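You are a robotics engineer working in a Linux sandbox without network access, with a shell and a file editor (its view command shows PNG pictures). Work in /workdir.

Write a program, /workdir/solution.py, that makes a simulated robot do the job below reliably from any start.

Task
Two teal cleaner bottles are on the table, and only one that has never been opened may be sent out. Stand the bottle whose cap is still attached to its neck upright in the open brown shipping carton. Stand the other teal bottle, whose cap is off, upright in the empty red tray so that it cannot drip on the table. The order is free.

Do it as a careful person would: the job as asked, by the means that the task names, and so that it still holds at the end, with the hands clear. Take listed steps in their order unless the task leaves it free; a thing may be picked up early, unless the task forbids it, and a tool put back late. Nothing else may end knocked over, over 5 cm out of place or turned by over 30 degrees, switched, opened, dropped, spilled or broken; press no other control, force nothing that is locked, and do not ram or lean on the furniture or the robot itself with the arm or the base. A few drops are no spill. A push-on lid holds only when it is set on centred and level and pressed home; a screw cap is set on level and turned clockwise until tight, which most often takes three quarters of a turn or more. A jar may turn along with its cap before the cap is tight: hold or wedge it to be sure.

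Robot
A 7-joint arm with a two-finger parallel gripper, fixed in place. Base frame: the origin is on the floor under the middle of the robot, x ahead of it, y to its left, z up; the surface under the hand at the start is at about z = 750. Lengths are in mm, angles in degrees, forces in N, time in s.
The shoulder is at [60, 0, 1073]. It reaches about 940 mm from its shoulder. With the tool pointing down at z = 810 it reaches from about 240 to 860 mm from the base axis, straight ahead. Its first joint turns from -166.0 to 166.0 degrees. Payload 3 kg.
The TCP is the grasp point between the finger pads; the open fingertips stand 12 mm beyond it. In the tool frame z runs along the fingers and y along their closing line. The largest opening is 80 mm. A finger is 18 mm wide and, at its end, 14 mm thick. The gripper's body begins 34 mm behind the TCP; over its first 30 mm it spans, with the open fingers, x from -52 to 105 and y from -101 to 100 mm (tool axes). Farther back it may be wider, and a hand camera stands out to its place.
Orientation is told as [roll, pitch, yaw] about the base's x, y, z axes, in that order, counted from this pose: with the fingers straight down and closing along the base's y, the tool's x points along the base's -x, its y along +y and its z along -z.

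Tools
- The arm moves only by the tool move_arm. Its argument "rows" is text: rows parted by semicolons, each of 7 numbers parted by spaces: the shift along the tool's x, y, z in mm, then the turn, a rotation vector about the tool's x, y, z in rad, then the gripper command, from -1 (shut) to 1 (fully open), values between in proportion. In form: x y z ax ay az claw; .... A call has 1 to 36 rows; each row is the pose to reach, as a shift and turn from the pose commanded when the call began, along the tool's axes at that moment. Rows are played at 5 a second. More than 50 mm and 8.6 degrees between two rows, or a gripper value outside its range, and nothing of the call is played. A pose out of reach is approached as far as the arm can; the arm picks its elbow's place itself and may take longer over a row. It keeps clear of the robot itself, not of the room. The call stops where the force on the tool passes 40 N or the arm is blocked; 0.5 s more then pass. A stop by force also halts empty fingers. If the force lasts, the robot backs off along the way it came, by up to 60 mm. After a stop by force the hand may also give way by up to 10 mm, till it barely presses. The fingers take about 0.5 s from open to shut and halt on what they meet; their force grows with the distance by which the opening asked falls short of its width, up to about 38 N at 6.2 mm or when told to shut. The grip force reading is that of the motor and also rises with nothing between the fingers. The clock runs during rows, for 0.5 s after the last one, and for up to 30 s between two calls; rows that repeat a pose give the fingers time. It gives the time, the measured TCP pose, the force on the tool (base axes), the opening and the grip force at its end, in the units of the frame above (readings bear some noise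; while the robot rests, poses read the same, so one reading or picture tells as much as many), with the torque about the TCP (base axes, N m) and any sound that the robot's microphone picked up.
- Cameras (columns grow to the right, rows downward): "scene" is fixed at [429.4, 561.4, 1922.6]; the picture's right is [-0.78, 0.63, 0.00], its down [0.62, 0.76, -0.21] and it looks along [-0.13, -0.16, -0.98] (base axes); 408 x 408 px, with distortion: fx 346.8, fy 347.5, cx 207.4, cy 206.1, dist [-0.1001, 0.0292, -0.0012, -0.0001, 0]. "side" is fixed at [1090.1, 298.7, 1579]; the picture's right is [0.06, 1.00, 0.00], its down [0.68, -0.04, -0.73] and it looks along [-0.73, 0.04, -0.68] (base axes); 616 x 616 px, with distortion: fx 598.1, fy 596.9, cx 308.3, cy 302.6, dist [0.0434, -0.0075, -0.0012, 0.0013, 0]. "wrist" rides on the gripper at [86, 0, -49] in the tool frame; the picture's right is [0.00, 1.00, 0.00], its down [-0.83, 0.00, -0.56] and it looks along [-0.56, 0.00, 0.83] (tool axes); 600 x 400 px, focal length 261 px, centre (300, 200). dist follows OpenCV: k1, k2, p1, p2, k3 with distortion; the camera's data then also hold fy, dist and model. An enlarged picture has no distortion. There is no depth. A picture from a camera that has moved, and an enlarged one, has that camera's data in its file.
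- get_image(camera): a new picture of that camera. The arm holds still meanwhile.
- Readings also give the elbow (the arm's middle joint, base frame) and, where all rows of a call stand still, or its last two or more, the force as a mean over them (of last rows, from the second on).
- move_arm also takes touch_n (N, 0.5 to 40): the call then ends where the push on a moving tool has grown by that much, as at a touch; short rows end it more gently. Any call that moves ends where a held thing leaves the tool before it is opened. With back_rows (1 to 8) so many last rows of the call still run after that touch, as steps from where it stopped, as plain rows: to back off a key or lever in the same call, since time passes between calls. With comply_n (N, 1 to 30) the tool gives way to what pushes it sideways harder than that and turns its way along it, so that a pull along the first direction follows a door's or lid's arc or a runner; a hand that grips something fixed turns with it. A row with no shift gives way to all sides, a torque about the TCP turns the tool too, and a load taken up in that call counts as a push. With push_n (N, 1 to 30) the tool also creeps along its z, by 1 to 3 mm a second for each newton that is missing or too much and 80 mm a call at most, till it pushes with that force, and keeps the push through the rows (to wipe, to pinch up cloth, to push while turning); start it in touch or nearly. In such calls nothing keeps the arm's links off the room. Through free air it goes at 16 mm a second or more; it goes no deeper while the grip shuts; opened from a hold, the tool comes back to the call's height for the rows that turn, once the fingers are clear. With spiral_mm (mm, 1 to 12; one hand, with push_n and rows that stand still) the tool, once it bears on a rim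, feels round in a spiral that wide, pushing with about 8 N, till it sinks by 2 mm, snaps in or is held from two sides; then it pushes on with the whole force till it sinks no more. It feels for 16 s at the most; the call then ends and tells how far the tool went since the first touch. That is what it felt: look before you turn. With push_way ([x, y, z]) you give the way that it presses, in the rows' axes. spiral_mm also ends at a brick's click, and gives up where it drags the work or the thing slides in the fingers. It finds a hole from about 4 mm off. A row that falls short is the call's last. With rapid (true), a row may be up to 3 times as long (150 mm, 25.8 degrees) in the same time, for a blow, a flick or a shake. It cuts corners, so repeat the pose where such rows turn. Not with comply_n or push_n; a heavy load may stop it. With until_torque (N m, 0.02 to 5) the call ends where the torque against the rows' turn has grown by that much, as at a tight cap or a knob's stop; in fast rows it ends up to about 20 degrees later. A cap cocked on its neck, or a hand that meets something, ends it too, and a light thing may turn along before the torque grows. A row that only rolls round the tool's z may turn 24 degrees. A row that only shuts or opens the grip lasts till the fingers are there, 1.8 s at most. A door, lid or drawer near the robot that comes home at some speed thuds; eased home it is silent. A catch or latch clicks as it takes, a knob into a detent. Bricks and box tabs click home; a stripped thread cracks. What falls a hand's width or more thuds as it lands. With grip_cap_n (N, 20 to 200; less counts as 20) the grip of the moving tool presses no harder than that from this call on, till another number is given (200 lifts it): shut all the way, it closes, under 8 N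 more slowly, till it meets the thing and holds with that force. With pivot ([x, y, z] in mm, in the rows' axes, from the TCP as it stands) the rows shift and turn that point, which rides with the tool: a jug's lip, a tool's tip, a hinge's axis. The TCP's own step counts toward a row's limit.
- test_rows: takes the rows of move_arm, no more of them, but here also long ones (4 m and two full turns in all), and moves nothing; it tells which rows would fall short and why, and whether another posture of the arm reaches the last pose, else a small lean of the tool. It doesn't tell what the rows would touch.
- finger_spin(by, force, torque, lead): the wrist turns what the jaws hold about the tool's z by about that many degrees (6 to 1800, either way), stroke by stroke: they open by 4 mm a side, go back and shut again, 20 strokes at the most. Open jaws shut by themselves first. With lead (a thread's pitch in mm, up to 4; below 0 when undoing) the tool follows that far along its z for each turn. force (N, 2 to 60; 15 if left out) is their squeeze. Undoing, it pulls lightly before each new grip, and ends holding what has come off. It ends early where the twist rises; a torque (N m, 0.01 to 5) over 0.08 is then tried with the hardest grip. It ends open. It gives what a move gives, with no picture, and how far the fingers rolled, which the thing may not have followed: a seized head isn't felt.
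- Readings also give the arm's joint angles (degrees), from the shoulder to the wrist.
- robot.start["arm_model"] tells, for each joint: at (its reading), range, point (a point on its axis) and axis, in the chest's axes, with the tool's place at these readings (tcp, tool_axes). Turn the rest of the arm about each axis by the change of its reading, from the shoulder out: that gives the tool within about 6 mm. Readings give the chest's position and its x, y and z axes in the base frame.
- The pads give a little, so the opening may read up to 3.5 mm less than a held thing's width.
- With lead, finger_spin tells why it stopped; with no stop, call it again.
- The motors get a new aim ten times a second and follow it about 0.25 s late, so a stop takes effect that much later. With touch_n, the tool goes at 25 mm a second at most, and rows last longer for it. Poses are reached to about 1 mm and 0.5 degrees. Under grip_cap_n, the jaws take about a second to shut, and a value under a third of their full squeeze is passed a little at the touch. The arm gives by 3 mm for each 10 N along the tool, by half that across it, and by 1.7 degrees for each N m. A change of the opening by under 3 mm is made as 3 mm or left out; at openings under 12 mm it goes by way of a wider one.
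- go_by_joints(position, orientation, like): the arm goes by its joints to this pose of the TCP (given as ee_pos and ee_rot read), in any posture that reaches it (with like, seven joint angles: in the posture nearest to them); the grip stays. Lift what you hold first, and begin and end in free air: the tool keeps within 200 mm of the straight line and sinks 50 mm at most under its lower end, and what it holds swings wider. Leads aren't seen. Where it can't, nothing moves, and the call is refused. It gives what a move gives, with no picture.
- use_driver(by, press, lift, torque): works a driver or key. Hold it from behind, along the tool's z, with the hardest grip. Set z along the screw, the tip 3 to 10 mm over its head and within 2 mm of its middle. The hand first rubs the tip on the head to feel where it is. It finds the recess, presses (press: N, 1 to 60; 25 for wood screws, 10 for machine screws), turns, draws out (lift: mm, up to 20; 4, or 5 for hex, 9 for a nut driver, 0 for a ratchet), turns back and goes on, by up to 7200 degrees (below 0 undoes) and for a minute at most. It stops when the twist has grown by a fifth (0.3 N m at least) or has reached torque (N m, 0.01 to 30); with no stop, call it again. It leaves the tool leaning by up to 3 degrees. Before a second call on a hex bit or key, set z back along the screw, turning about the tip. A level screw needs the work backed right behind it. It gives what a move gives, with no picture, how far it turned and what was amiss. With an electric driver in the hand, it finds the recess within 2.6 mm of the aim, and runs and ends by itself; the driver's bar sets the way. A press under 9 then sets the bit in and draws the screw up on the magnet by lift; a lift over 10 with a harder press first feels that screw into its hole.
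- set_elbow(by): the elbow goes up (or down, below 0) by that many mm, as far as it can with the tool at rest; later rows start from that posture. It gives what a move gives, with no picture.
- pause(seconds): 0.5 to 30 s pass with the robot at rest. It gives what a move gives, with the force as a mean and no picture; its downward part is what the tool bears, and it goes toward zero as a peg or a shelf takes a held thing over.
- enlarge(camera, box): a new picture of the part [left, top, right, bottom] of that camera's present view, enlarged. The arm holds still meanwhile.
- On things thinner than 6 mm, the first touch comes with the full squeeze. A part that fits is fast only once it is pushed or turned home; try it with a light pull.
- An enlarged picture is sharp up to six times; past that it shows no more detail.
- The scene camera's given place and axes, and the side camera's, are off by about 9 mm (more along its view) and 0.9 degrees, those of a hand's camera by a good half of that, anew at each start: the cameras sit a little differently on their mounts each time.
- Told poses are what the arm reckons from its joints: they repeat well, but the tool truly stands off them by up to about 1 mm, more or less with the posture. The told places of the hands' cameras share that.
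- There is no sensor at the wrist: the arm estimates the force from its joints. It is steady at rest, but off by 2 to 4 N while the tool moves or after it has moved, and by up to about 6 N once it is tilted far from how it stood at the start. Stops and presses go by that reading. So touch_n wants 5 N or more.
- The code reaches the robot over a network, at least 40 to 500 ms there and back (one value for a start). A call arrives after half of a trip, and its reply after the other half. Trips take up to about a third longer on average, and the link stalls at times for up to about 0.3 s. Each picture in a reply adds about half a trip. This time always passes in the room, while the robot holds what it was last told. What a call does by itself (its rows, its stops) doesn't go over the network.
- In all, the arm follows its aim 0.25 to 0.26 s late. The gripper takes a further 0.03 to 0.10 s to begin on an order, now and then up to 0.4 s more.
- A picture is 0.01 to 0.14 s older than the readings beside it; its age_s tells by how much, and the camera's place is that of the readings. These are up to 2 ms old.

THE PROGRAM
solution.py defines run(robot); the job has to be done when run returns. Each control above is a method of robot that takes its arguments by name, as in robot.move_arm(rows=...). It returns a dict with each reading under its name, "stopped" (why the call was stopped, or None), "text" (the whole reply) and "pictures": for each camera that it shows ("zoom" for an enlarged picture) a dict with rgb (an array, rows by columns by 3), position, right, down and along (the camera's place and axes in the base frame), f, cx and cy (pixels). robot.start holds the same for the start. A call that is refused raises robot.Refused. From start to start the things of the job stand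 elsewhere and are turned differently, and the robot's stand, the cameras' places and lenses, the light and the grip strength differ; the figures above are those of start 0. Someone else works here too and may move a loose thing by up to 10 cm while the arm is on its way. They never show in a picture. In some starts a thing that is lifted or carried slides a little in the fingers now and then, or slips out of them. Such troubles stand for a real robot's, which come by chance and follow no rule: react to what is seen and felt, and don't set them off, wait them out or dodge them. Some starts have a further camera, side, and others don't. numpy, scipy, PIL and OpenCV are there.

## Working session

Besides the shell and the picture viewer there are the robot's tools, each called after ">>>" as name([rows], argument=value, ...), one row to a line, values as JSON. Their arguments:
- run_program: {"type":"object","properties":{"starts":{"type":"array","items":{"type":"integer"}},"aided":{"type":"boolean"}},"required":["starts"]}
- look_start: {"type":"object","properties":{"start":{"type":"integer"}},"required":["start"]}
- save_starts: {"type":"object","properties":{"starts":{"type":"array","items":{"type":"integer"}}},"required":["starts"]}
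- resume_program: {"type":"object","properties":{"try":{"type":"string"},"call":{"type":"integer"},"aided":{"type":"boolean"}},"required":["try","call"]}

Start 0 reads:
time_s: 0.0
ee_pos: [403.7, 354.3, 1083.6]
ee_rot: [0.1, 0.0, -0.2]
wrist_force: [0.0, 0.0, 0.0]
moment: [0.0, 0.0, 0.0]
width: 80.0
gripper_force: 0.1
joint angles: [45.8, -9.8, 0.1, 127.9, 0.0, 61.9, 46.0]
elbow: [78.8, 20.0, 1397.9]
chest position: [-0.1, 0.0, 1072.8]
chest axes: [[1.0, 0.0, 0.0], [0.0, 1.0, 0.0], [0.0, 0.0, 1.0]]
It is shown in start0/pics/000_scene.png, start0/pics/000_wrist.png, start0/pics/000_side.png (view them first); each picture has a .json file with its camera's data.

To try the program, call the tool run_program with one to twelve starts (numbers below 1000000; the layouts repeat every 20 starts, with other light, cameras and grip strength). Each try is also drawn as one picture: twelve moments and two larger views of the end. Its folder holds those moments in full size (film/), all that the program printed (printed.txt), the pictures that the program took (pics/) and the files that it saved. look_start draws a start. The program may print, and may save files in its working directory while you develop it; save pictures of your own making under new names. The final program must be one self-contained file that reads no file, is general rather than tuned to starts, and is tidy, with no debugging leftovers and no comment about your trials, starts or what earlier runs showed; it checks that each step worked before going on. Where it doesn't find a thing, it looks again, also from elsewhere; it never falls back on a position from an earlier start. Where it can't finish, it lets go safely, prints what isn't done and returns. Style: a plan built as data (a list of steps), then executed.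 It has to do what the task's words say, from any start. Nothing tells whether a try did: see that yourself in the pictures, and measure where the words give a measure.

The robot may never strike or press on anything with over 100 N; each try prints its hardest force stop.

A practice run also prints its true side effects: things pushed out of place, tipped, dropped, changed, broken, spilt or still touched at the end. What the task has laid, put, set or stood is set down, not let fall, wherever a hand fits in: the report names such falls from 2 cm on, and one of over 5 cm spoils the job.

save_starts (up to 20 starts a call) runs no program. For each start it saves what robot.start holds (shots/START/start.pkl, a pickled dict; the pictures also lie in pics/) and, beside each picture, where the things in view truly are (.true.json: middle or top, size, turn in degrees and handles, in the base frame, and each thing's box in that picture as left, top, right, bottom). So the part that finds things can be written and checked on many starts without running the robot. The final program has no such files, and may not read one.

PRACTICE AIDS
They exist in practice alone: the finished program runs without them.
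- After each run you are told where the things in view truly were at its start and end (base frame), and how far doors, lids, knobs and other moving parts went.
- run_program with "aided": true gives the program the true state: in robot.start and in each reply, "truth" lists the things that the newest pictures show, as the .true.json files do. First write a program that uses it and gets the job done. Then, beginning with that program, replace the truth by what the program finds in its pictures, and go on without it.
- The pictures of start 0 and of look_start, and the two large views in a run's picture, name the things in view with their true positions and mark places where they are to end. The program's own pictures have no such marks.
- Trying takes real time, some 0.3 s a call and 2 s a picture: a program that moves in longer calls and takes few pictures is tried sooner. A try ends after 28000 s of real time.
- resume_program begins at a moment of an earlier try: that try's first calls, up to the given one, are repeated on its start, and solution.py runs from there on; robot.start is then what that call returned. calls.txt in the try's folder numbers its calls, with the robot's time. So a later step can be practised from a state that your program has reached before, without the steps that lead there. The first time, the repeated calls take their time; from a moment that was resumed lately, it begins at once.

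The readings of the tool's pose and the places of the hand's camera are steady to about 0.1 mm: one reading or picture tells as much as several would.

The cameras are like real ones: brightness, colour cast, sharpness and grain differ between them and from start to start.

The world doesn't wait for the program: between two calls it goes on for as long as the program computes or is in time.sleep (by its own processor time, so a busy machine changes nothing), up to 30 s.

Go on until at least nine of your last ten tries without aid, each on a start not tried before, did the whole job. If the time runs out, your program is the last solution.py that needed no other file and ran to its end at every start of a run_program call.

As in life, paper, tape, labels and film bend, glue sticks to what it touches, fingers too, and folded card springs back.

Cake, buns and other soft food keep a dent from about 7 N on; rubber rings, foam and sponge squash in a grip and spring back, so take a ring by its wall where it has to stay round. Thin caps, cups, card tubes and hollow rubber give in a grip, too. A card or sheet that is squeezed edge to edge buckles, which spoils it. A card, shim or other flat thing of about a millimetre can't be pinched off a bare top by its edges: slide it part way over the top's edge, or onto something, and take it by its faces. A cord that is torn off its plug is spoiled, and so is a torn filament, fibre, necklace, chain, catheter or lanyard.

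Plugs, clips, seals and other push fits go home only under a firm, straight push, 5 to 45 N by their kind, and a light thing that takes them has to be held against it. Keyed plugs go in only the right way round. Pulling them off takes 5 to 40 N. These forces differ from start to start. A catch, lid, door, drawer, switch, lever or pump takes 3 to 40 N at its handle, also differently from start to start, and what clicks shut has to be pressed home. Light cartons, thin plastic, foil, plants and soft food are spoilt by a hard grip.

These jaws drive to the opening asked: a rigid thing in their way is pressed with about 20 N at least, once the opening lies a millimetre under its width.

```bash
cd /workdir; ls -laR . | head -50; cat start0/pics/*.json; nproc; python3 -c "import cv2, scipy, numpy; print(cv2.__version__, scipy.__version__, numpy.__version__)"
```

```text
.:
total 16
drwxr-xr-x  4 agent agent 4096 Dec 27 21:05 .
drwxr-xr-x 22 root  root  4096 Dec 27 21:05 ..
drwxr-xr-x  2 agent agent 4096 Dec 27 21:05 pics
drwxr-xr-x  3 agent agent 4096 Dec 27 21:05 start0

./pics:
total 8
drwxr-xr-x 2 agent agent 4096 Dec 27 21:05 .
drwxr-xr-x 4 agent agent 4096 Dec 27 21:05 ..

./start0:
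total 12
drwxr-xr-x 3 agent agent 4096 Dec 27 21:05 .
drwxr-xr-x 4 agent agent 4096 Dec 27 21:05 ..
drwxr-xr-x 2 agent agent 4096 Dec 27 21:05 pics

./start0/pics:
total 1212
drwxr-xr-x 2 agent agent   4096 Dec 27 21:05 .
drwxr-xr-x 3 agent agent   4096 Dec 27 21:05 ..
-rw-r--r-- 1 agent agent    274 Jan  1  1970 000_scene.json
-rw-r--r-- 1 agent agent 249324 Jan  1  1970 000_scene.png
-rw-r--r-- 1 agent agent    273 Jan  1  1970 000_side.json
-rw-r--r-- 1 agent agent 566050 Jan  1  1970 000_side.png
-rw-r--r-- 1 agent agent    191 Jan  1  1970 000_wrist.json
-rw-r--r-- 1 agent agent 400739 Jan  1  1970 000_wrist.png
{"position": [429.4, 561.4, 1922.6], "right": [-0.7767, 0.6299, 0.0], "down": [0.6159, 0.7593, -0.21], "along": [-0.1323, -0.1631, -0.9777], "f": 346.8, "cx": 207.4, "cy": 206.1, "fy": 347.5, "dist": [-0.1001, 0.0292, -0.0012, -0.0001, 0], "model": "radial", "age_s": 0.045}{"position": [1090.1, 298.7, 1579.0], "right": [0.0594, 0.9982, 0.0], "down": [0.679, -0.0404, -0.733], "along": [-0.7317, 0.0436, -0.6802], "f": 598.1, "cx": 308.3, "cy": 302.6, "fy": 596.9, "dist": [0.0434, -0.0075, -0.0012, 0.0013, 0], "model": "radial", "age_s": 0.039}{"position": [316.6, 354.5, 1132.7], "right": [0.003, 1.0, -0.0006], "down": [0.827, -0.0022, 0.5623], "along": [0.5623, -0.0022, -0.827], "f": 260.8, "cx": 300.0, "cy": 200.0, "age_s": 0.05}2
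4.12.0 1.16.1 2.3.5
```

View /workdir/start0/pics/000_scene.png

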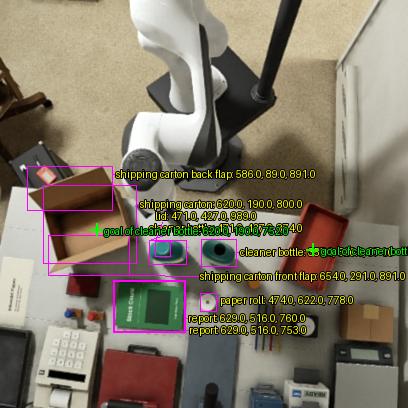

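View /workdir/start0/pics/000_wrist.png

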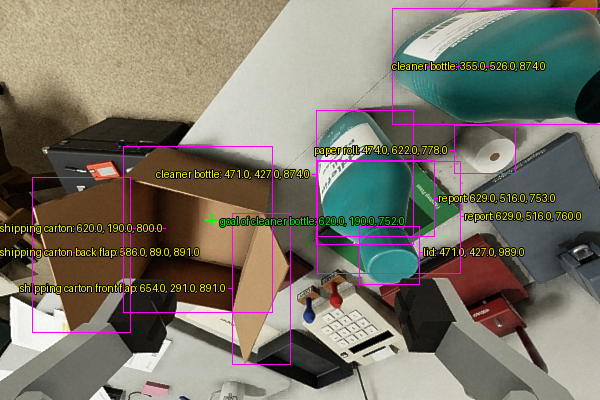

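View /workdir/start0/pics/000_side.png

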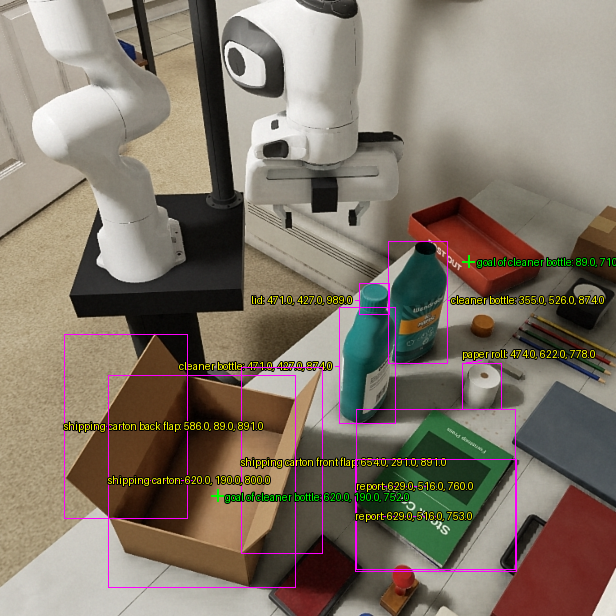

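>>> save_starts(starts=[0,1,2,3,4,5,6,7,8,9,10,11,12,13,14,15,16,17,18,19])

```text
shots/0: start.pkl, pics/000_scene.true.json, pics/000_wrist.true.json, pics/000_side.true.json
shots/1: start.pkl, pics/000_scene.true.json, pics/000_wrist.true.json, pics/000_side.true.json
shots/2: start.pkl, pics/000_scene.true.json, pics/000_wrist.true.json, pics/000_side.true.json
shots/3: start.pkl, pics/000_scene.true.json, pics/000_wrist.true.json, pics/000_side.true.json
shots/4: start.pkl, pics/000_scene.true.json, pics/000_wrist.true.json, pics/000_side.true.json
shots/5: start.pkl, pics/000_scene.true.json, pics/000_wrist.true.json, pics/000_side.true.json
shots/6: start.pkl, pics/000_scene.true.json, pics/000_wrist.true.json, pics/000_side.true.json
shots/7: start.pkl, pics/000_scene.true.json, pics/000_wrist.true.json, pics/000_side.true.json
shots/8: start.pkl, pics/000_scene.true.json, pics/000_wrist.true.json, pics/000_side.true.json
shots/9: start.pkl, pics/000_scene.true.json, pics/000_wrist.true.json, pics/000_side.true.json
shots/10: start.pkl, pics/000_scene.true.json, pics/000_wrist.true.json, pics/000_side.true.json
shots/11: start.pkl, pics/000_scene.true.json, pics/000_wrist.true.json, pics/000_side.true.json
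shots/12: start.pkl, pics/000_scene.true.json, pics/000_wrist.true.json, pics/000_side.true.json
shots/13: start.pkl, pics/000_scene.true.json, pics/000_wrist.true.json, pics/000_side.true.json
shots/14: start.pkl, pics/000_scene.true.json, pics/000_wrist.true.json, pics/000_side.true.json
shots/15: start.pkl, pics/000_scene.true.json, pics/000_wrist.true.json, pics/000_side.true.json
shots/16: start.pkl, pics/000_scene.true.json, pics/000_wrist.true.json, pics/000_side.true.json
shots/17: start.pkl, pics/000_scene.true.json, pics/000_wrist.true.json, pics/000_side.true.json
shots/18: start.pkl, pics/000_scene.true.json, pics/000_wrist.true.json, pics/000_side.true.json
shots/19: start.pkl, pics/000_scene.true.json, pics/000_wrist.true.json, pics/000_side.true.json
```

```bash
cd /workdir; ls -R shots/0; cat shots/0/pics/*.true.json; python3 -c "
import pickle
s=pickle.load(open('shots/0/start.pkl','rb'))
for k,v in s.items():
    if k!='pictures': print(k, v)
for k,v in s['pictures'].items(): print(k,{a:(b if a!='rgb' else b.shape) for a,b in v.items()})
"
```

```text
shots/0:
pics
start.pkl

shots/0/pics:
000_scene.json
000_scene.png
000_scene.true.json
000_side.json
000_side.png
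000_side.true.json
000_wrist.json
000_wrist.png
000_wrist.true.json
{"time_s": 0.0, "things": [{"name": "cleaner bottle", "centre": [471.0, 427.0, 874.0], "size": [100.0, 62.0, 248.0], "yaw": -37.0, "tilt": 0, "foot_top_z": [750.0, 998.0], "box": [149, 240, 186, 264]}, {"name": "shipping carton", "top": [620.0, 190.0, 752.0], "size": [230.0, 170.0], "yaw": 161.0}, {"name": "cleaner bottle", "centre": [355.0, 526.0, 874.0], "size": [100.0, 62.0, 248.0], "yaw": 119.0, "tilt": 0, "foot_top_z": [750.0, 998.0], "box": [201, 239, 236, 266]}, {"name": "outgoing post tray", "top": [89.0, 710.0, 752.0], "size": [250.0, 140.0], "yaw": 26.0}, {"name": "lid", "centre": [471.0, 427.0, 989.0], "size": [40.0, 40.0, 24.0], "yaw": -37.0, "tilt": 0, "foot_top_z": [977.0, 1001.0], "box": [155, 241, 170, 256]}, {"name": "shipping carton front flap", "centre": [654.0, 291.0, 891.0], "handles": [[659.0, 306.0, 923.0]], "moves": "turns", "axis": [-0.95, 0.32, 0.0], "pivot": [648.0, 274.0, 851.0], "now": 115.0, "shut_open": [0.0, 130.0], "box": [48, 235, 129, 275]}, {"name": "shipping carton back flap", "centre": [586.0, 89.0, 891.0], "handles": [[582.0, 75.0, 923.0]], "moves": "turns", "axis": [0.95, -0.32, 0.0], "pivot": [592.0, 106.0, 851.0], "now": 115.0, "shut_open": [0.0, 130.0], "box": [27, 166, 112, 210]}, {"name": "shipping carton", "centre": [620.0, 190.0, 800.0], "size": [240.0, 180.0, 100.0], "yaw": 161.0, "tilt": 0, "foot_top_z": [750.0, 850.0], "box": [43, 185, 136, 263]}, {"name": "paper roll", "centre": [474.0, 622.0, 778.0], "size": [52.0, 52.0, 57.0], "yaw": -135.0, "tilt": 0, "foot_top_z": [750.0, 807.0], "box": [200, 293, 216, 311]}, {"name": "report", "centre": [629.0, 516.0, 760.0], "size": [140.0, 216.0, 7.0], "yaw": -133.0, "tilt": 0, "foot_top_z": [757.0, 764.0], "box":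 [114, 281, 184, 331]}, {"name": "report", "centre": [629.0, 516.0, 753.0], "size": [140.0, 216.0, 7.0], "yaw": -135.0, "tilt": 0, "foot_top_z": [750.0, 757.0], "box": [113, 280, 185, 332]}]}{"time_s": 0.0, "things": [{"name": "cleaner bottle", "centre": [471.0, 427.0, 874.0], "size": [100.0, 62.0, 248.0], "yaw": -37.0, "tilt": 0, "foot_top_z": [750.0, 998.0], "box": [339, 307, 395, 423]}, {"name": "shipping carton", "top": [620.0, 190.0, 752.0], "size": [230.0, 170.0], "yaw": 161.0}, {"name": "cleaner bottle", "centre": [355.0, 526.0, 874.0], "size": [100.0, 62.0, 248.0], "yaw": 119.0, "tilt": 0, "foot_top_z": [750.0, 998.0], "box": [388, 241, 447, 363]}, {"name": "outgoing post tray", "top": [89.0, 710.0, 752.0], "size": [250.0, 140.0], "yaw": 26.0}, {"name": "lid", "centre": [471.0, 427.0, 989.0], "size": [40.0, 40.0, 24.0], "yaw": -37.0, "tilt": 0, "foot_top_z": [977.0, 1001.0], "box": [359, 283, 389, 314]}, {"name": "shipping carton front flap", "centre": [654.0, 291.0, 891.0], "handles": [[659.0, 306.0, 923.0]], "moves": "turns", "axis": [-0.95, 0.32, 0.0], "pivot": [648.0, 274.0, 851.0], "now": 115.0, "shut_open": [0.0, 130.0], "box": [241, 367, 322, 553]}, {"name": "shipping carton back flap", "centre": [586.0, 89.0, 891.0], "handles": [[582.0, 75.0, 923.0]], "moves": "turns", "axis": [0.95, -0.32, 0.0], "pivot": [592.0, 106.0, 851.0], "now": 115.0, "shut_open": [0.0, 130.0], "box": [64, 334, 187, 518]}, {"name": "shipping carton", "centre": [620.0, 190.0, 800.0], "size": [240.0, 180.0, 100.0], "yaw": 161.0, "tilt": 0, "foot_top_z": [750.0, 850.0], "box": [108, 375, 295, 587]}, {"name": "paper roll", "centre": [474.0, 622.0, 778.0], "size": [52.0, 52.0, 57.0], "yaw": -135.0, "tilt": 0, "foot_top_z": [750.0, 807.0], "box": [462, 363, 501, 409]}, {"name": "report",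 "centre": [629.0, 516.0, 760.0], "size": [140.0, 216.0, 7.0], "yaw": -133.0, "tilt": 0, "foot_top_z": [757.0, 764.0], "box": [356, 409, 515, 569]}, {"name": "report", "centre": [629.0, 516.0, 753.0], "size": [140.0, 216.0, 7.0], "yaw": -135.0, "tilt": 0, "foot_top_z": [750.0, 757.0], "box": [355, 459, 516, 571]}]}{"time_s": 0.0, "things": [{"name": "cleaner bottle", "centre": [471.0, 427.0, 874.0], "size": [100.0, 62.0, 248.0], "yaw": -37.0, "tilt": 0, "foot_top_z": [750.0, 998.0], "box": [316, 110, 413, 244]}, {"name": "shipping carton", "top": [620.0, 190.0, 752.0], "size": [230.0, 170.0], "yaw": 161.0}, {"name": "cleaner bottle", "centre": [355.0, 526.0, 874.0], "size": [100.0, 62.0, 248.0], "yaw": 119.0, "tilt": 0, "foot_top_z": [750.0, 998.0], "box": [392, 8, 600, 124]}, {"name": "outgoing post tray", "top": [89.0, 710.0, 752.0], "size": [250.0, 140.0], "yaw": 26.0}, {"name": "lid", "centre": [471.0, 427.0, 989.0], "size": [40.0, 40.0, 24.0], "yaw": -37.0, "tilt": 0, "foot_top_z": [977.0, 1001.0], "box": [359, 226, 419, 284]}, {"name": "shipping carton front flap", "centre": [654.0, 291.0, 891.0], "handles": [[659.0, 306.0, 923.0]], "moves": "turns", "axis": [-0.95, 0.32, 0.0], "pivot": [648.0, 274.0, 851.0], "now": 115.0, "shut_open": [0.0, 130.0], "box": [232, 213, 290, 364]}, {"name": "shipping carton back flap", "centre": [586.0, 89.0, 891.0], "handles": [[582.0, 75.0, 923.0]], "moves": "turns", "axis": [0.95, -0.32, 0.0], "pivot": [592.0, 106.0, 851.0], "now": 115.0, "shut_open": [0.0, 130.0], "box": [32, 177, 130, 332]}, {"name": "shipping carton", "centre": [620.0, 190.0, 800.0], "size": [240.0, 180.0, 100.0], "yaw": 161.0, "tilt": 0, "foot_top_z": [750.0, 850.0], "box": [123, 146, 272, 312]}, {"name": "paper roll", "centre": [474.0, 622.0, 778.0], "size": [52.0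, 52.0, 57.0], "yaw": -135.0, "tilt": 0, "foot_top_z": [750.0, 807.0], "box": [454, 125, 515, 173]}, {"name": "report", "centre": [629.0, 516.0, 760.0], "size": [140.0, 216.0, 7.0], "yaw": -133.0, "tilt": 0, "foot_top_z": [757.0, 764.0], "box": [317, 161, 460, 273]}, {"name": "report", "centre": [629.0, 516.0, 753.0], "size": [140.0, 216.0, 7.0], "yaw": -135.0, "tilt": 0, "foot_top_z": [750.0, 757.0], "box": [316, 160, 434, 236]}]}stopped None
text time_s: 0.0
ee_pos: [403.7, 354.3, 1083.6]
ee_rot: [0.1, 0.0, -0.2]
wrist_force: [0.0, 0.0, 0.0]
moment: [0.0, 0.0, 0.0]
width: 80.0
gripper_force: 0.1
joint angles: [45.8, -9.8, 0.1, 127.9, 0.0, 61.9, 46.0]
elbow: [78.8, 20.0, 1397.9]
chest position: [-0.1, 0.0, 1072.8]
chest axes: [[1.0, 0.0, 0.0], [0.0, 1.0, 0.0], [0.0, 0.0, 1.0]]
time_s 0.0
ee_pos [403.7, 354.3, 1083.6]
ee_rot [0.1, 0.0, -0.2]
wrist_force [0.0, 0.0, 0.0]
moment [0.0, 0.0, 0.0]
width 80.0
gripper_force 0.1
joint angles [45.8, -9.8, 0.1, 127.9, 0.0, 61.9, 46.0]
elbow [78.8, 20.0, 1397.9]
chest position [-0.1, 0.0, 1072.8]
chest axes [[1.0, 0.0, 0.0], [0.0, 1.0, 0.0], [0.0, 0.0, 1.0]]
arm_model {'at': [45.82, -9.79, 0.05, 127.86, 0.04, 61.86, 46.03], 'range': [[-164.0, 164.0], [-99.0, 99.0], [-164.0, 164.0], [6.0, 174.0], [-164.0, 164.0], [-33.0, 179.0], [-209.0, 119.0]], 'point': [[60.0, 0.0, 0.0], [60.0, 0.0, 0.0], [22.6, -38.5, 311.4], [79.2, 19.8, 325.4], [342.1, 290.9, 217.5], [342.1, 290.9, 217.5], [403.4, 354.1, 110.6]], 'axis': [[0.0, 0.0, 1.0], [-0.7171, 0.6969, 0.0], [-0.1185, -0.1219, 0.9854], [-0.7178, 0.6963, -0.0002], [0.6144, 0.6333, -0.4706], [-0.7176, 0.6965, 0.0004], [0.0005, 0.0011, -1.0]], 'slides': [False, False, False, False, False, False, False], 'tcp': [403.5, 354.2, 10.6], 'tool_axes': [[-1.0, 0.003, -0.0005], [0.003, 1.0, 0.0011], [0.0005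, 0.0011, -1.0]]}
scene {'position': array([ 429.4,  561.4, 1922.6]), 'right': array([-0.7767,  0.6299,  0.    ]), 'down': array([ 0.6159,  0.7593, -0.21  ]), 'along': array([-0.1323, -0.1631, -0.9777]), 'f': 346.8, 'cx': 207.4, 'cy': 206.1, 'fy': 347.5, 'dist': array([-1.001e-01,  2.920e-02, -1.200e-03, -1.000e-04,  0.000e+00]), 'model': 'radial', 'age_s': 0.045, 'rgb': (408, 408, 3)}
wrist {'position': array([ 316.6,  354.5, 1132.7]), 'right': array([ 3.e-03,  1.e+00, -6.e-04]), 'down': array([ 0.827 , -0.0022,  0.5623]), 'along': array([ 0.5623, -0.0022, -0.827 ]), 'f': 260.8, 'cx': 300.0, 'cy': 200.0, 'age_s': 0.05, 'rgb': (400, 600, 3)}
side {'position': array([1090.1,  298.7, 1579. ]), 'right': array([0.0594, 0.9982, 0.    ]), 'down': array([ 0.679 , -0.0404, -0.733 ]), 'along': array([-0.7317,  0.0436, -0.6802]), 'f': 598.1, 'cx': 308.3, 'cy': 302.6, 'fy': 596.9, 'dist': array([ 0.0434, -0.0075, -0.0012,  0.0013,  0.    ]), 'model': 'radial', 'age_s': 0.039, 'rgb': (616, 616, 3)}
```

```bash
cd /workdir; cat > /tmp/list.py <<'E'
import pickle,json,glob,sys
import numpy as np
for i in map(int,sys.argv[1:]):
    s=pickle.load(open(f'shots/{i}/start.pkl','rb'))
    print('==',i,s['ee_pos'],s['ee_rot'],s['joint angles'],s['chest position'],{k:(np.round(v['position']).tolist(),v['rgb'].shape[:2],v['f']) for k,v in s['pictures'].items()})
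    seen=set()
    for f in glob.glob(f'shots/{i}/pics/*.true.json'):
        for t in json.load(open(f))['things']:
            t.pop('box',None)
            k=json.dumps(t)
            if k in seen: continue
            seen.add(k)
            if 'flap' in t['name']: print('   ',t['name'],t['now'],t['handles']);continue
            print('   ',t['name'],t.get('centre',t.get('top')),t.get('size'),t.get('yaw'),t.get('foot_top_z'))
E
python3 /tmp/list.py $(seq 0 19)
```

```text
== 0 [403.7, 354.3, 1083.6] [0.1, 0.0, -0.2] [45.8, -9.8, 0.1, 127.9, 0.0, 61.9, 46.0] [-0.1, 0.0, 1072.8] {'scene': ([429.0, 561.0, 1923.0], (408, 408), 346.8), 'wrist': ([317.0, 354.0, 1133.0], (400, 600), 260.8), 'side': ([1090.0, 299.0, 1579.0], (616, 616), 598.1)}
    cleaner bottle [471.0, 427.0, 874.0] [100.0, 62.0, 248.0] -37.0 [750.0, 998.0]
    shipping carton [620.0, 190.0, 752.0] [230.0, 170.0] 161.0 None
    cleaner bottle [355.0, 526.0, 874.0] [100.0, 62.0, 248.0] 119.0 [750.0, 998.0]
    outgoing post tray [89.0, 710.0, 752.0] [250.0, 140.0] 26.0 None
    lid [471.0, 427.0, 989.0] [40.0, 40.0, 24.0] -37.0 [977.0, 1001.0]
    shipping carton front flap 115.0 [[659.0, 306.0, 923.0]]
    shipping carton back flap 115.0 [[582.0, 75.0, 923.0]]
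    shipping carton [620.0, 190.0, 800.0] [240.0, 180.0, 100.0] 161.0 [750.0, 850.0]
    paper roll [474.0, 622.0, 778.0] [52.0, 52.0, 57.0] -135.0 [750.0, 807.0]
    report [629.0, 516.0, 760.0] [140.0, 216.0, 7.0] -133.0 [757.0, 764.0]
    report [629.0, 516.0, 753.0] [140.0, 216.0, 7.0] -135.0 [750.0, 757.0]
== 1 [428.7, 227.5, 1016.2] [0.0, 0.0, 0.0] [31.6, -15.7, 0.1, 144.4, 0.0, 51.2, 31.7] [-0.1, 0.0, 1072.9] {'scene': ([355.0, 592.0, 1954.0], (408, 408), 341.4), 'wrist': ([342.0, 227.0, 1066.0], (400, 600), 260.8), 'side': ([717.0, -21.0, 1760.0], (616, 616), 491.2)}
    cleaner bottle [558.0, 426.0, 874.0] [100.0, 62.0, 248.0] 37.0 [750.0, 998.0]
    shipping carton [656.0, 228.0, 752.0] [230.0, 170.0] -73.0 None
    cleaner bottle [434.0, 605.0, 874.0] [100.0, 62.0, 248.0] -33.0 [750.0, 998.0]
    outgoing post tray [113.0, 769.0, 752.0] [250.0, 140.0] -4.0 None
    shipping carton front flap 115.0 [[540.0, 192.0, 923.0]]
    lid [558.0, 426.0, 989.0] [40.0, 40.0, 24.0] 37.0 [977.0, 1001.0]
    shipping carton [656.0, 228.0, 800.0] [240.0, 180.0, 100.0] -73.0 [750.0, 850.0]
    shipping carton back flap 115.0 [[773.0, 263.0, 923.0]]
== 2 [55.9, 398.5, 1033.7] [0.0, 0.0, 0.0] [69.8, -25.0, 20.2, 148.7, 10.2, 55.4, 82.4] [0.1, -0.2, 1073.1] {'scene': ([390.0, 698.0, 1903.0], (408, 408), 358.8), 'wrist': ([-31.0, 399.0, 1083.0], (400, 600), 260.8), 'side': ([395.0, -196.0, 1617.0], (616, 616), 660.1)}
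    cleaner bottle [491.0, 494.0, 874.0] [100.0, 62.0, 248.0] 132.0 [750.0, 998.0]
    shipping carton [627.0, 336.0, 752.0] [230.0, 170.0] 46.0 None
    cleaner bottle [373.0, 607.0, 874.0] [100.0, 62.0, 248.0] 20.0 [750.0, 998.0]
    outgoing post tray [132.0, 812.0, 752.0] [250.0, 140.0] 175.0 None
    lid [491.0, 494.0, 989.0] [40.0, 40.0, 24.0] 132.0 [977.0, 1001.0]
== 3 [378.8, 371.2, 1042.4] [0.0, 0.0, 0.0] [49.2, -8.0, 0.1, 132.3, 0.0, 55.8, 49.3] [-0.0, -0.1, 1072.8] {'scene': ([268.0, 536.0, 1925.0], (408, 408), 316.7), 'wrist': ([293.0, 370.0, 1092.0], (400, 600), 260.8), 'side': ([-474.0, 410.0, 1572.0], (616, 616), 501.9)}
    cleaner bottle [313.0, 414.0, 874.0] [100.0, 62.0, 248.0] -33.0 [750.0, 998.0]
    shipping carton [600.0, 188.0, 752.0] [230.0, 170.0] 34.0 None
    cleaner bottle [343.0, 586.0, 874.0] [100.0, 62.0, 248.0] -58.0 [750.0, 998.0]
    outgoing post tray [80.0, 752.0, 752.0] [250.0, 140.0] -132.0 None
    lid [313.0, 414.0, 989.0] [40.0, 40.0, 24.0] -33.0 [977.0, 1001.0]
    shipping carton back flap 115.0 [[532.0, 288.0, 923.0]]
    shipping carton [600.0, 187.0, 800.0] [240.0, 180.0, 100.0] 34.0 [750.0, 850.0]
    paper roll [438.0, 658.0, 778.0] [52.0, 52.0, 57.0] -135.0 [750.0, 807.0]
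    report [594.0, 552.0, 760.0] [140.0, 216.0, 7.0] -133.0 [757.0, 764.0]
    report [594.0, 552.0, 753.0] [140.0, 216.0, 7.0] -135.0 [750.0, 757.0]
    shipping carton front flap 115.0 [[668.0, 87.0, 923.0]]
    lid [283.0, 707.0, 762.0] [40.0, 40.0, 24.0] -135.0 [750.0, 774.0]
== 4 [-51.1, 512.0, 1072.8] [0.1, 0.1, 0.0] [29.2, -12.7, 69.8, 122.9, 13.5, 62.1, 92.1] [0.1, 0.1, 1072.9] {'scene': ([392.0, 580.0, 2271.0], (408, 408), 487.4), 'wrist': ([-137.0, 513.0, 1122.0], (400, 600), 260.8), 'side': ([711.0, -79.0, 1700.0], (616, 616), 528.8)}
    cleaner bottle [479.0, 416.0, 874.0] [100.0, 62.0, 248.0] -13.0 [750.0, 998.0]
    shipping carton [684.0, 282.0, 752.0] [230.0, 170.0] -56.0 None
    cleaner bottle [371.0, 650.0, 874.0] [100.0, 62.0, 248.0] 155.0 [750.0, 998.0]
    outgoing post tray [188.0, 769.0, 752.0] [250.0, 140.0] -39.0 None
== 5 [230.4, 356.5, 1016.0] [-0.1, 0.1, -0.1] [63.2, -22.5, 1.2, 150.8, 0.6, 51.8, 64.0] [-0.2, 0.0, 1072.8] {'scene': ([557.0, 393.0, 2297.0], (408, 408), 394.8), 'wrist': ([145.0, 358.0, 1065.0], (400, 600), 260.8), 'side': ([-14.0, -922.0, 1609.0], (616, 616), 809.2)}
    cleaner bottle [541.0, 20.0, 874.0] [100.0, 62.0, 248.0] -78.0 [750.0, 998.0]
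    shipping carton [567.0, -218.0, 752.0] [230.0, 170.0] 58.0 None
    cleaner bottle [508.0, 332.0, 874.0] [100.0, 62.0, 248.0] -134.0 [750.0, 998.0]
    outgoing post tray [521.0, 597.0, 752.0] [250.0, 140.0] -87.0 None
== 6 [226.5, 438.4, 1062.9] [-0.1, 0.0, 0.2] [68.6, -12.8, 0.6, 134.2, 0.1, 58.7, 68.9] [0.0, -0.2, 1073.0] {'scene': ([316.0, 663.0, 1937.0], (408, 408), 340.9), 'wrist': ([140.0, 437.0, 1112.0], (400, 600), 260.8), 'side': ([814.0, 41.0, 1743.0], (616, 616), 524.6)}
    cleaner bottle [370.0, 539.0, 874.0] [100.0, 62.0, 248.0] -69.0 [750.0, 998.0]
    shipping carton [610.0, 196.0, 752.0] [230.0, 170.0] 3.0 None
    cleaner bottle [216.0, 629.0, 874.0] [100.0, 62.0, 248.0] 29.0 [750.0, 998.0]
    outgoing post tray [51.0, 764.0, 752.0] [250.0, 140.0] 60.0 None
    lid [370.0, 539.0, 989.0] [40.0, 40.0, 24.0] -69.0 [977.0, 1001.0]
    lid [318.0, 672.0, 762.0] [40.0, 40.0, 24.0] -135.0 [750.0, 774.0]
    paper roll [474.0, 622.0, 778.0] [52.0, 52.0, 57.0] -135.0 [750.0, 807.0]
    shipping carton back flap 115.0 [[604.0, 317.0, 923.0]]
    staple strip [417.0, 686.0, 755.0] [13.0, 60.0, 11.0] -45.0 [750.0, 761.0]
== 7 [417.1, 247.6, 1086.9] [0.0, 0.0, 0.0] [33.3, -20.3, 1.3, 137.8, 0.5, 62.5, 34.3] [-0.1, 0.0, 1073.0] {'scene': ([629.0, 461.0, 2152.0], (408, 408), 483.5), 'wrist': ([330.0, 247.0, 1136.0], (400, 600), 260.8), 'side': ([876.0, -24.0, 1454.0], (616, 616), 580.1)}
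    cleaner bottle [441.0, 431.0, 874.0] [100.0, 62.0, 248.0] 142.0 [750.0, 998.0]
    shipping carton [605.0, 305.0, 752.0] [230.0, 170.0] 41.0 None
    cleaner bottle [515.0, 506.0, 874.0] [100.0, 62.0, 248.0] -33.0 [750.0, 998.0]
    outgoing post tray [156.0, 689.0, 752.0] [250.0, 140.0] -39.0 None
    lid [441.0, 431.0, 989.0] [40.0, 40.0, 24.0] 142.0 [977.0, 1001.0]
    shipping carton back flap 115.0 [[525.0, 397.0, 923.0]]
    shipping carton front flap 115.0 [[686.0, 214.0, 923.0]]
    shipping carton [605.0, 305.0, 800.0] [240.0, 180.0, 100.0] 41.0 [750.0, 850.0]
== 8 [395.8, 125.8, 1094.2] [0.0, 0.0, 0.0] [19.0, -35.1, 1.4, 148.7, 0.9, 66.4, 19.7] [0.1, 0.0, 1073.0] {'scene': ([405.0, 605.0, 1901.0], (408, 408), 370.9), 'wrist': ([310.0, 127.0, 1143.0], (400, 600), 260.8), 'side': ([934.0, 114.0, 1579.0], (616, 616), 585.5)}
    cleaner bottle [423.0, 443.0, 874.0] [100.0, 62.0, 248.0] -38.0 [750.0, 998.0]
    shipping carton [582.0, 299.0, 752.0] [230.0, 170.0] 124.0 None
    cleaner bottle [338.0, 577.0, 874.0] [100.0, 62.0, 248.0] 145.0 [750.0, 998.0]
    outgoing post tray [112.0, 755.0, 752.0] [250.0, 140.0] -92.0 None
    shipping carton back flap 115.0 [[481.0, 231.0, 923.0]]
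    lid [423.0, 443.0, 989.0] [40.0, 40.0, 24.0] -38.0 [977.0, 1001.0]
    shipping carton [582.0, 299.0, 800.0] [240.0, 180.0, 100.0] 124.0 [750.0, 850.0]
    shipping carton front flap 115.0 [[683.0, 367.0, 923.0]]
== 9 [236.9, 387.9, 1031.7] [0.0, 0.0, 0.0] [65.5, -18.2, 0.0, 144.4, 0.0, 53.8, 65.5] [0.0, 0.0, 1073.1] {'scene': ([340.0, 496.0, 1941.0], (408, 408), 324.1), 'wrist': ([151.0, 388.0, 1081.0], (400, 600), 260.8), 'side': ([975.0, 260.0, 1600.0], (616, 616), 637.9)}
    cleaner bottle [450.0, 437.0, 874.0] [100.0, 62.0, 248.0] -167.0 [750.0, 998.0]
    shipping carton [559.0, 245.0, 752.0] [230.0, 170.0] -62.0 None
    cleaner bottle [279.0, 501.0, 874.0] [100.0, 62.0, 248.0] 124.0 [750.0, 998.0]
    outgoing post tray [27.0, 762.0, 752.0] [250.0, 140.0] -65.0 None
    lid [450.0, 437.0, 989.0] [40.0, 40.0, 24.0] -167.0 [977.0, 1001.0]
    shipping carton front flap 115.0 [[451.0, 188.0, 923.0]]
    lid [283.0, 707.0, 762.0] [40.0, 40.0, 24.0] -135.0 [750.0, 774.0]
    paper roll [438.0, 658.0, 778.0] [52.0, 52.0, 57.0] -135.0 [750.0, 807.0]
    shipping carton [559.0, 245.0, 800.0] [240.0, 180.0, 100.0] -62.0 [750.0, 850.0]
    shipping carton back flap 115.0 [[666.0, 301.0, 923.0]]
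== 10 [440.0, 204.6, 1062.9] [0.0, 0.0, 0.0] [28.0, -19.5, 0.3, 140.7, 0.1, 58.8, 28.2] [-0.2, 0.0, 1073.0] {'scene': ([113.0, 494.0, 1941.0], (408, 408), 324.1), 'wrist': ([355.0, 204.0, 1112.0], (400, 600), 260.8), 'side': ([-416.0, 392.0, 1638.0], (616, 616), 526.5)}
    cleaner bottle [473.0, 385.0, 874.0] [100.0, 62.0, 248.0] 57.0 [750.0, 998.0]
    shipping carton [682.0, 107.0, 752.0] [230.0, 170.0] -57.0 None
    cleaner bottle [410.0, 492.0, 874.0] [100.0, 62.0, 248.0] 77.0 [750.0, 998.0]
    outgoing post tray [109.0, 721.0, 752.0] [250.0, 140.0] 137.0 None
    lid [473.0, 385.0, 989.0] [40.0, 40.0, 24.0] 57.0 [977.0, 1001.0]
    shipping carton front flap 115.0 [[580.0, 41.0, 923.0]]
    shipping carton back flap 115.0 [[784.0, 173.0, 923.0]]
    shipping carton [682.0, 107.0, 800.0] [240.0, 180.0, 100.0] -57.0 [750.0, 850.0]
== 11 [358.1, 318.0, 1051.3] [0.0, 0.0, 0.0] [47.5, -18.0, -0.7, 141.1, -0.2, 56.8, 47.0] [0.1, 0.0, 1072.9] {'scene': ([239.0, 562.0, 2241.0], (408, 408), 420.8), 'wrist': ([273.0, 317.0, 1100.0], (400, 600), 260.8), 'side': ([881.0, -315.0, 1427.0], (616, 616), 552.4)}
    cleaner bottle [274.0, 548.0, 874.0] [100.0, 62.0, 248.0] -151.0 [750.0, 998.0]
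    shipping carton [640.0, 161.0, 752.0] [230.0, 170.0] -27.0 None
    cleaner bottle [354.0, 479.0, 874.0] [100.0, 62.0, 248.0] 64.0 [750.0, 998.0]
    outgoing post tray [124.0, 670.0, 752.0] [250.0, 140.0] 46.0 None
    lid [274.0, 548.0, 989.0] [40.0, 40.0, 24.0] -151.0 [977.0, 1001.0]
    shipping carton back flap 115.0 [[696.0, 269.0, 923.0]]
    shipping carton front flap 115.0 [[584.0, 53.0, 923.0]]
    shipping carton [640.0, 161.0, 800.0] [240.0, 180.0, 100.0] -27.0 [750.0, 850.0]
    paper roll [474.0, 622.0, 778.0] [52.0, 52.0, 57.0] -135.0 [750.0, 807.0]
    report [629.0, 516.0, 760.0] [140.0, 216.0, 7.0] -133.0 [757.0, 764.0]
    report [629.0, 516.0, 753.0] [140.0, 216.0, 7.0] -135.0 [750.0, 757.0]
== 12 [58.6, 443.3, 1098.2] [0.0, 0.0, 0.0] [62.6, -21.4, 25.2, 134.9, 9.9, 64.9, 82.1] [0.0, -0.0, 1073.0] {'scene': ([-14.0, 211.0, 1886.0], (408, 408), 327.2), 'wrist': ([-26.0, 444.0, 1147.0], (400, 600), 260.8), 'side': ([471.0, -498.0, 1866.0], (616, 616), 791.1)}
    cleaner bottle [414.0, 402.0, 874.0] [100.0, 62.0, 248.0] 94.0 [750.0, 998.0]
    shipping carton [583.0, 255.0, 752.0] [230.0, 170.0] 131.0 None
    cleaner bottle [326.0, 531.0, 874.0] [100.0, 62.0, 248.0] 76.0 [750.0, 998.0]
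    outgoing post tray [54.0, 825.0, 752.0] [250.0, 140.0] 176.0 None
    lid [414.0, 402.0, 989.0] [40.0, 40.0, 24.0] 94.0 [977.0, 1001.0]
== 13 [412.3, 355.4, 1105.8] [0.0, 0.0, 0.0] [45.1, -9.5, 0.1, 124.3, 0.0, 65.3, 45.2] [0.1, 0.1, 1072.8] {'scene': ([293.0, 611.0, 1995.0], (408, 408), 309.0), 'wrist': ([325.0, 355.0, 1155.0], (400, 600), 260.8), 'side': ([1093.0, 149.0, 2086.0], (616, 616), 732.5)}
    cleaner bottle [620.0, 354.0, 874.0] [100.0, 62.0, 248.0] 114.0 [750.0, 998.0]
    shipping carton [740.0, 197.0, 752.0] [230.0, 170.0] 52.0 None
    cleaner bottle [334.0, 660.0, 874.0] [100.0, 62.0, 248.0] -147.0 [750.0, 998.0]
    outgoing post tray [40.0, 838.0, 752.0] [250.0, 140.0] 137.0 None
    lid [620.0, 354.0, 989.0] [40.0, 40.0, 24.0] 114.0 [977.0, 1001.0]
    shipping carton back flap 115.0 [[645.0, 273.0, 923.0]]
== 14 [403.6, 388.1, 1037.5] [0.0, 0.0, -0.1] [47.8, -2.9, 0.6, 127.2, 0.1, 55.7, 48.6] [0.0, 0.0, 1073.0] {'scene': ([166.0, 887.0, 1871.0], (408, 408), 339.2), 'wrist': ([318.0, 387.0, 1087.0], (400, 600), 260.8), 'side': ([1169.0, 258.0, 1838.0], (616, 616), 831.3)}
    cleaner bottle [356.0, 453.0, 874.0] [100.0, 62.0, 248.0] -38.0 [750.0, 998.0]
    shipping carton [532.0, 338.0, 752.0] [230.0, 170.0] 64.0 None
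    cleaner bottle [298.0, 636.0, 874.0] [100.0, 62.0, 248.0] -158.0 [750.0, 998.0]
    outgoing post tray [16.0, 842.0, 752.0] [250.0, 140.0] 113.0 None
    lid [356.0, 453.0, 989.0] [40.0, 40.0, 24.0] -38.0 [977.0, 1001.0]
    shipping carton back flap 115.0 [[422.0, 391.0, 923.0]]
    shipping carton front flap 115.0 [[641.0, 285.0, 923.0]]
    shipping carton [532.0, 338.0, 800.0] [240.0, 180.0, 100.0] 64.0 [750.0, 850.0]
    paper roll [474.0, 693.0, 778.0] [52.0, 52.0, 57.0] -135.0 [750.0, 807.0]
    report [629.0, 587.0, 760.0] [140.0, 216.0, 7.0] -133.0 [757.0, 764.0]
    report [629.0, 587.0, 753.0] [140.0, 216.0, 7.0] -135.0 [750.0, 757.0]
== 15 [84.3, 421.8, 1116.7] [0.3, 0.0, 0.1] [70.4, -24.7, 14.5, 136.5, 6.5, 67.4, 81.0] [0.2, -0.1, 1073.1] {'scene': ([398.0, 685.0, 1882.0], (408, 408), 362.2), 'wrist': ([-1.0, 421.0, 1166.0], (400, 600), 260.8), 'side': ([748.0, -567.0, 2292.0], (616, 616), 831.3)}
    cleaner bottle [409.0, 449.0, 874.0] [100.0, 62.0, 248.0] 139.0 [750.0, 998.0]
    shipping carton [684.0, 272.0, 752.0] [230.0, 170.0] 103.0 None
    cleaner bottle [344.0, 587.0, 874.0] [100.0, 62.0, 248.0] -20.0 [750.0, 998.0]
    outgoing post tray [211.0, 751.0, 752.0] [250.0, 140.0] 138.0 None
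    lid [409.0, 449.0, 989.0] [40.0, 40.0, 24.0] 139.0 [977.0, 1001.0]
== 16 [452.4, 257.2, 1048.1] [-0.1, 0.0, -0.2] [32.9, -11.9, 0.3, 135.5, 0.0, 56.4, 33.5] [-0.2, 0.1, 1073.0] {'scene': ([212.0, 702.0, 1955.0], (408, 408), 325.7), 'wrist': ([365.0, 257.0, 1097.0], (400, 600), 260.8), 'side': ([1171.0, 303.0, 1989.0], (616, 616), 811.8)}
    cleaner bottle [436.0, 445.0, 874.0] [100.0, 62.0, 248.0] 168.0 [750.0, 998.0]
    shipping carton [612.0, 261.0, 752.0] [230.0, 170.0] -65.0 None
    cleaner bottle [258.0, 595.0, 874.0] [100.0, 62.0, 248.0] -114.0 [750.0, 998.0]
    outgoing post tray [62.0, 834.0, 752.0] [250.0, 140.0] -23.0 None
    shipping carton front flap 115.0 [[501.0, 209.0, 923.0]]
    lid [436.0, 445.0, 989.0] [40.0, 40.0, 24.0] 168.0 [977.0, 1001.0]
    shipping carton back flap 115.0 [[722.0, 313.0, 923.0]]
    shipping carton [612.0, 261.0, 800.0] [240.0, 180.0, 100.0] -65.0 [750.0, 850.0]
    ink pad [764.0, 396.0, 756.0] [110.0, 72.0, 13.0] -45.0 [750.0, 763.0]
== 17 [-13.1, 439.9, 1084.3] [-0.1, 0.0, 0.0] [49.7, -26.3, 45.3, 135.3, 20.3, 65.3, 83.0] [0.1, 0.1, 1073.1] {'scene': ([306.0, 696.0, 1964.0], (408, 408), 310.9), 'wrist': ([-100.0, 439.0, 1134.0], (400, 600), 260.8), 'side': ([785.0, 139.0, 1793.0], (616, 616), 559.7)}
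    cleaner bottle [479.0, 398.0, 874.0] [100.0, 62.0, 248.0] 77.0 [750.0, 998.0]
    shipping carton [637.0, 223.0, 752.0] [230.0, 170.0] 36.0 None
    cleaner bottle [341.0, 594.0, 874.0] [100.0, 62.0, 248.0] -147.0 [750.0, 998.0]
    outgoing post tray [80.0, 834.0, 752.0] [250.0, 140.0] 157.0 None
== 18 [78.4, 472.7, 1084.7] [0.0, 0.0, 0.0] [64.8, -14.4, 21.7, 131.3, 5.9, 62.3, 83.1] [0.2, 0.0, 1073.0] {'scene': ([256.0, 501.0, 1921.0], (408, 408), 326.5), 'wrist': ([-9.0, 473.0, 1134.0], (400, 600), 260.8), 'side': ([606.0, -876.0, 2115.0], (616, 616), 831.3)}
    cleaner bottle [416.0, 322.0, 874.0] [100.0, 62.0, 248.0] -113.0 [750.0, 998.0]
    shipping carton [622.0, 175.0, 752.0] [230.0, 170.0] 135.0 None
    cleaner bottle [305.0, 462.0, 874.0] [100.0, 62.0, 248.0] 158.0 [750.0, 998.0]
    outgoing post tray [144.0, 687.0, 752.0] [250.0, 140.0] -29.0 None
    lid [416.0, 322.0, 989.0] [40.0, 40.0, 24.0] -113.0 [977.0, 1001.0]
    outgoing post tray [144.0, 687.0, 775.0] [150.0, 260.0, 50.0] -119.0 [750.0, 800.0]
== 19 [364.5, 344.5, 1102.0] [0.0, 0.0, 0.0] [47.1, -16.5, 1.3, 131.9, 0.4, 64.6, 48.2] [-0.0, -0.0, 1072.9] {'scene': ([421.0, 638.0, 1940.0], (408, 408), 325.8), 'wrist': ([278.0, 345.0, 1151.0], (400, 600), 260.8), 'side': ([1130.0, -40.0, 1932.0], (616, 616), 732.9)}
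    cleaner bottle [374.0, 431.0, 874.0] [100.0, 62.0, 248.0] 165.0 [750.0, 998.0]
    shipping carton [614.0, 193.0, 752.0] [230.0, 170.0] -31.0 None
    cleaner bottle [405.0, 542.0, 874.0] [100.0, 62.0, 248.0] -51.0 [750.0, 998.0]
    outgoing post tray [34.0, 766.0, 752.0] [250.0, 140.0] -118.0 None
    lid [374.0, 431.0, 989.0] [40.0, 40.0, 24.0] 165.0 [977.0, 1001.0]
    shipping carton back flap 115.0 [[676.0, 298.0, 923.0]]
    shipping carton front flap 115.0 [[553.0, 88.0, 923.0]]
    shipping carton [614.0, 193.0, 800.0] [240.0, 180.0, 100.0] -31.0 [750.0, 850.0]
    paper roll [474.0, 622.0, 778.0] [52.0, 52.0, 57.0] -135.0 [750.0, 807.0]
```

```bash
cd /workdir; mkdir -p view; cat > /tmp/mont.py <<'E'
import pickle,sys,cv2,numpy as np
cam=sys.argv[1]; out=sys.argv[2]; cols=int(sys.argv[3]); w=int(sys.argv[4])
ims=[]
for i in map(int,sys.argv[5:]):
    s=pickle.load(open(f'shots/{i}/start.pkl','rb'))
    if cam not in s['pictures']: continue
    im=s['pictures'][cam]['rgb'][:,:,::-1].copy()
    im=cv2.resize(im,(w,int(w*im.shape[0]/im.shape[1])),interpolation=cv2.INTER_CUBIC)
    cv2.putText(im,str(i),(5,25),0,0.9,(0,255,255),2)
    ims.append(im)
h=max(i.shape[0] for i in ims)
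ims=[np.pad(i,((0,h-i.shape[0]),(0,0),(0,0))) for i in ims]
while len(ims)%cols: ims.append(np.zeros_like(ims[0]))
cv2.imwrite(out,np.vstack([np.hstack(ims[r:r+cols]) for r in range(0,len(ims),cols)]))
E
python3 /tmp/mont.py scene view/scene_a.png 4 408 $(seq 0 11); python3 /tmp/mont.py scene view/scene_b.png 4 408 $(seq 12 19); python3 /tmp/mont.py wrist view/wrist_a.png 4 450 $(seq 0 19); python3 /tmp/mont.py side view/side_a.png 5 380 $(seq 0 19)
```

```text
(no output)
```

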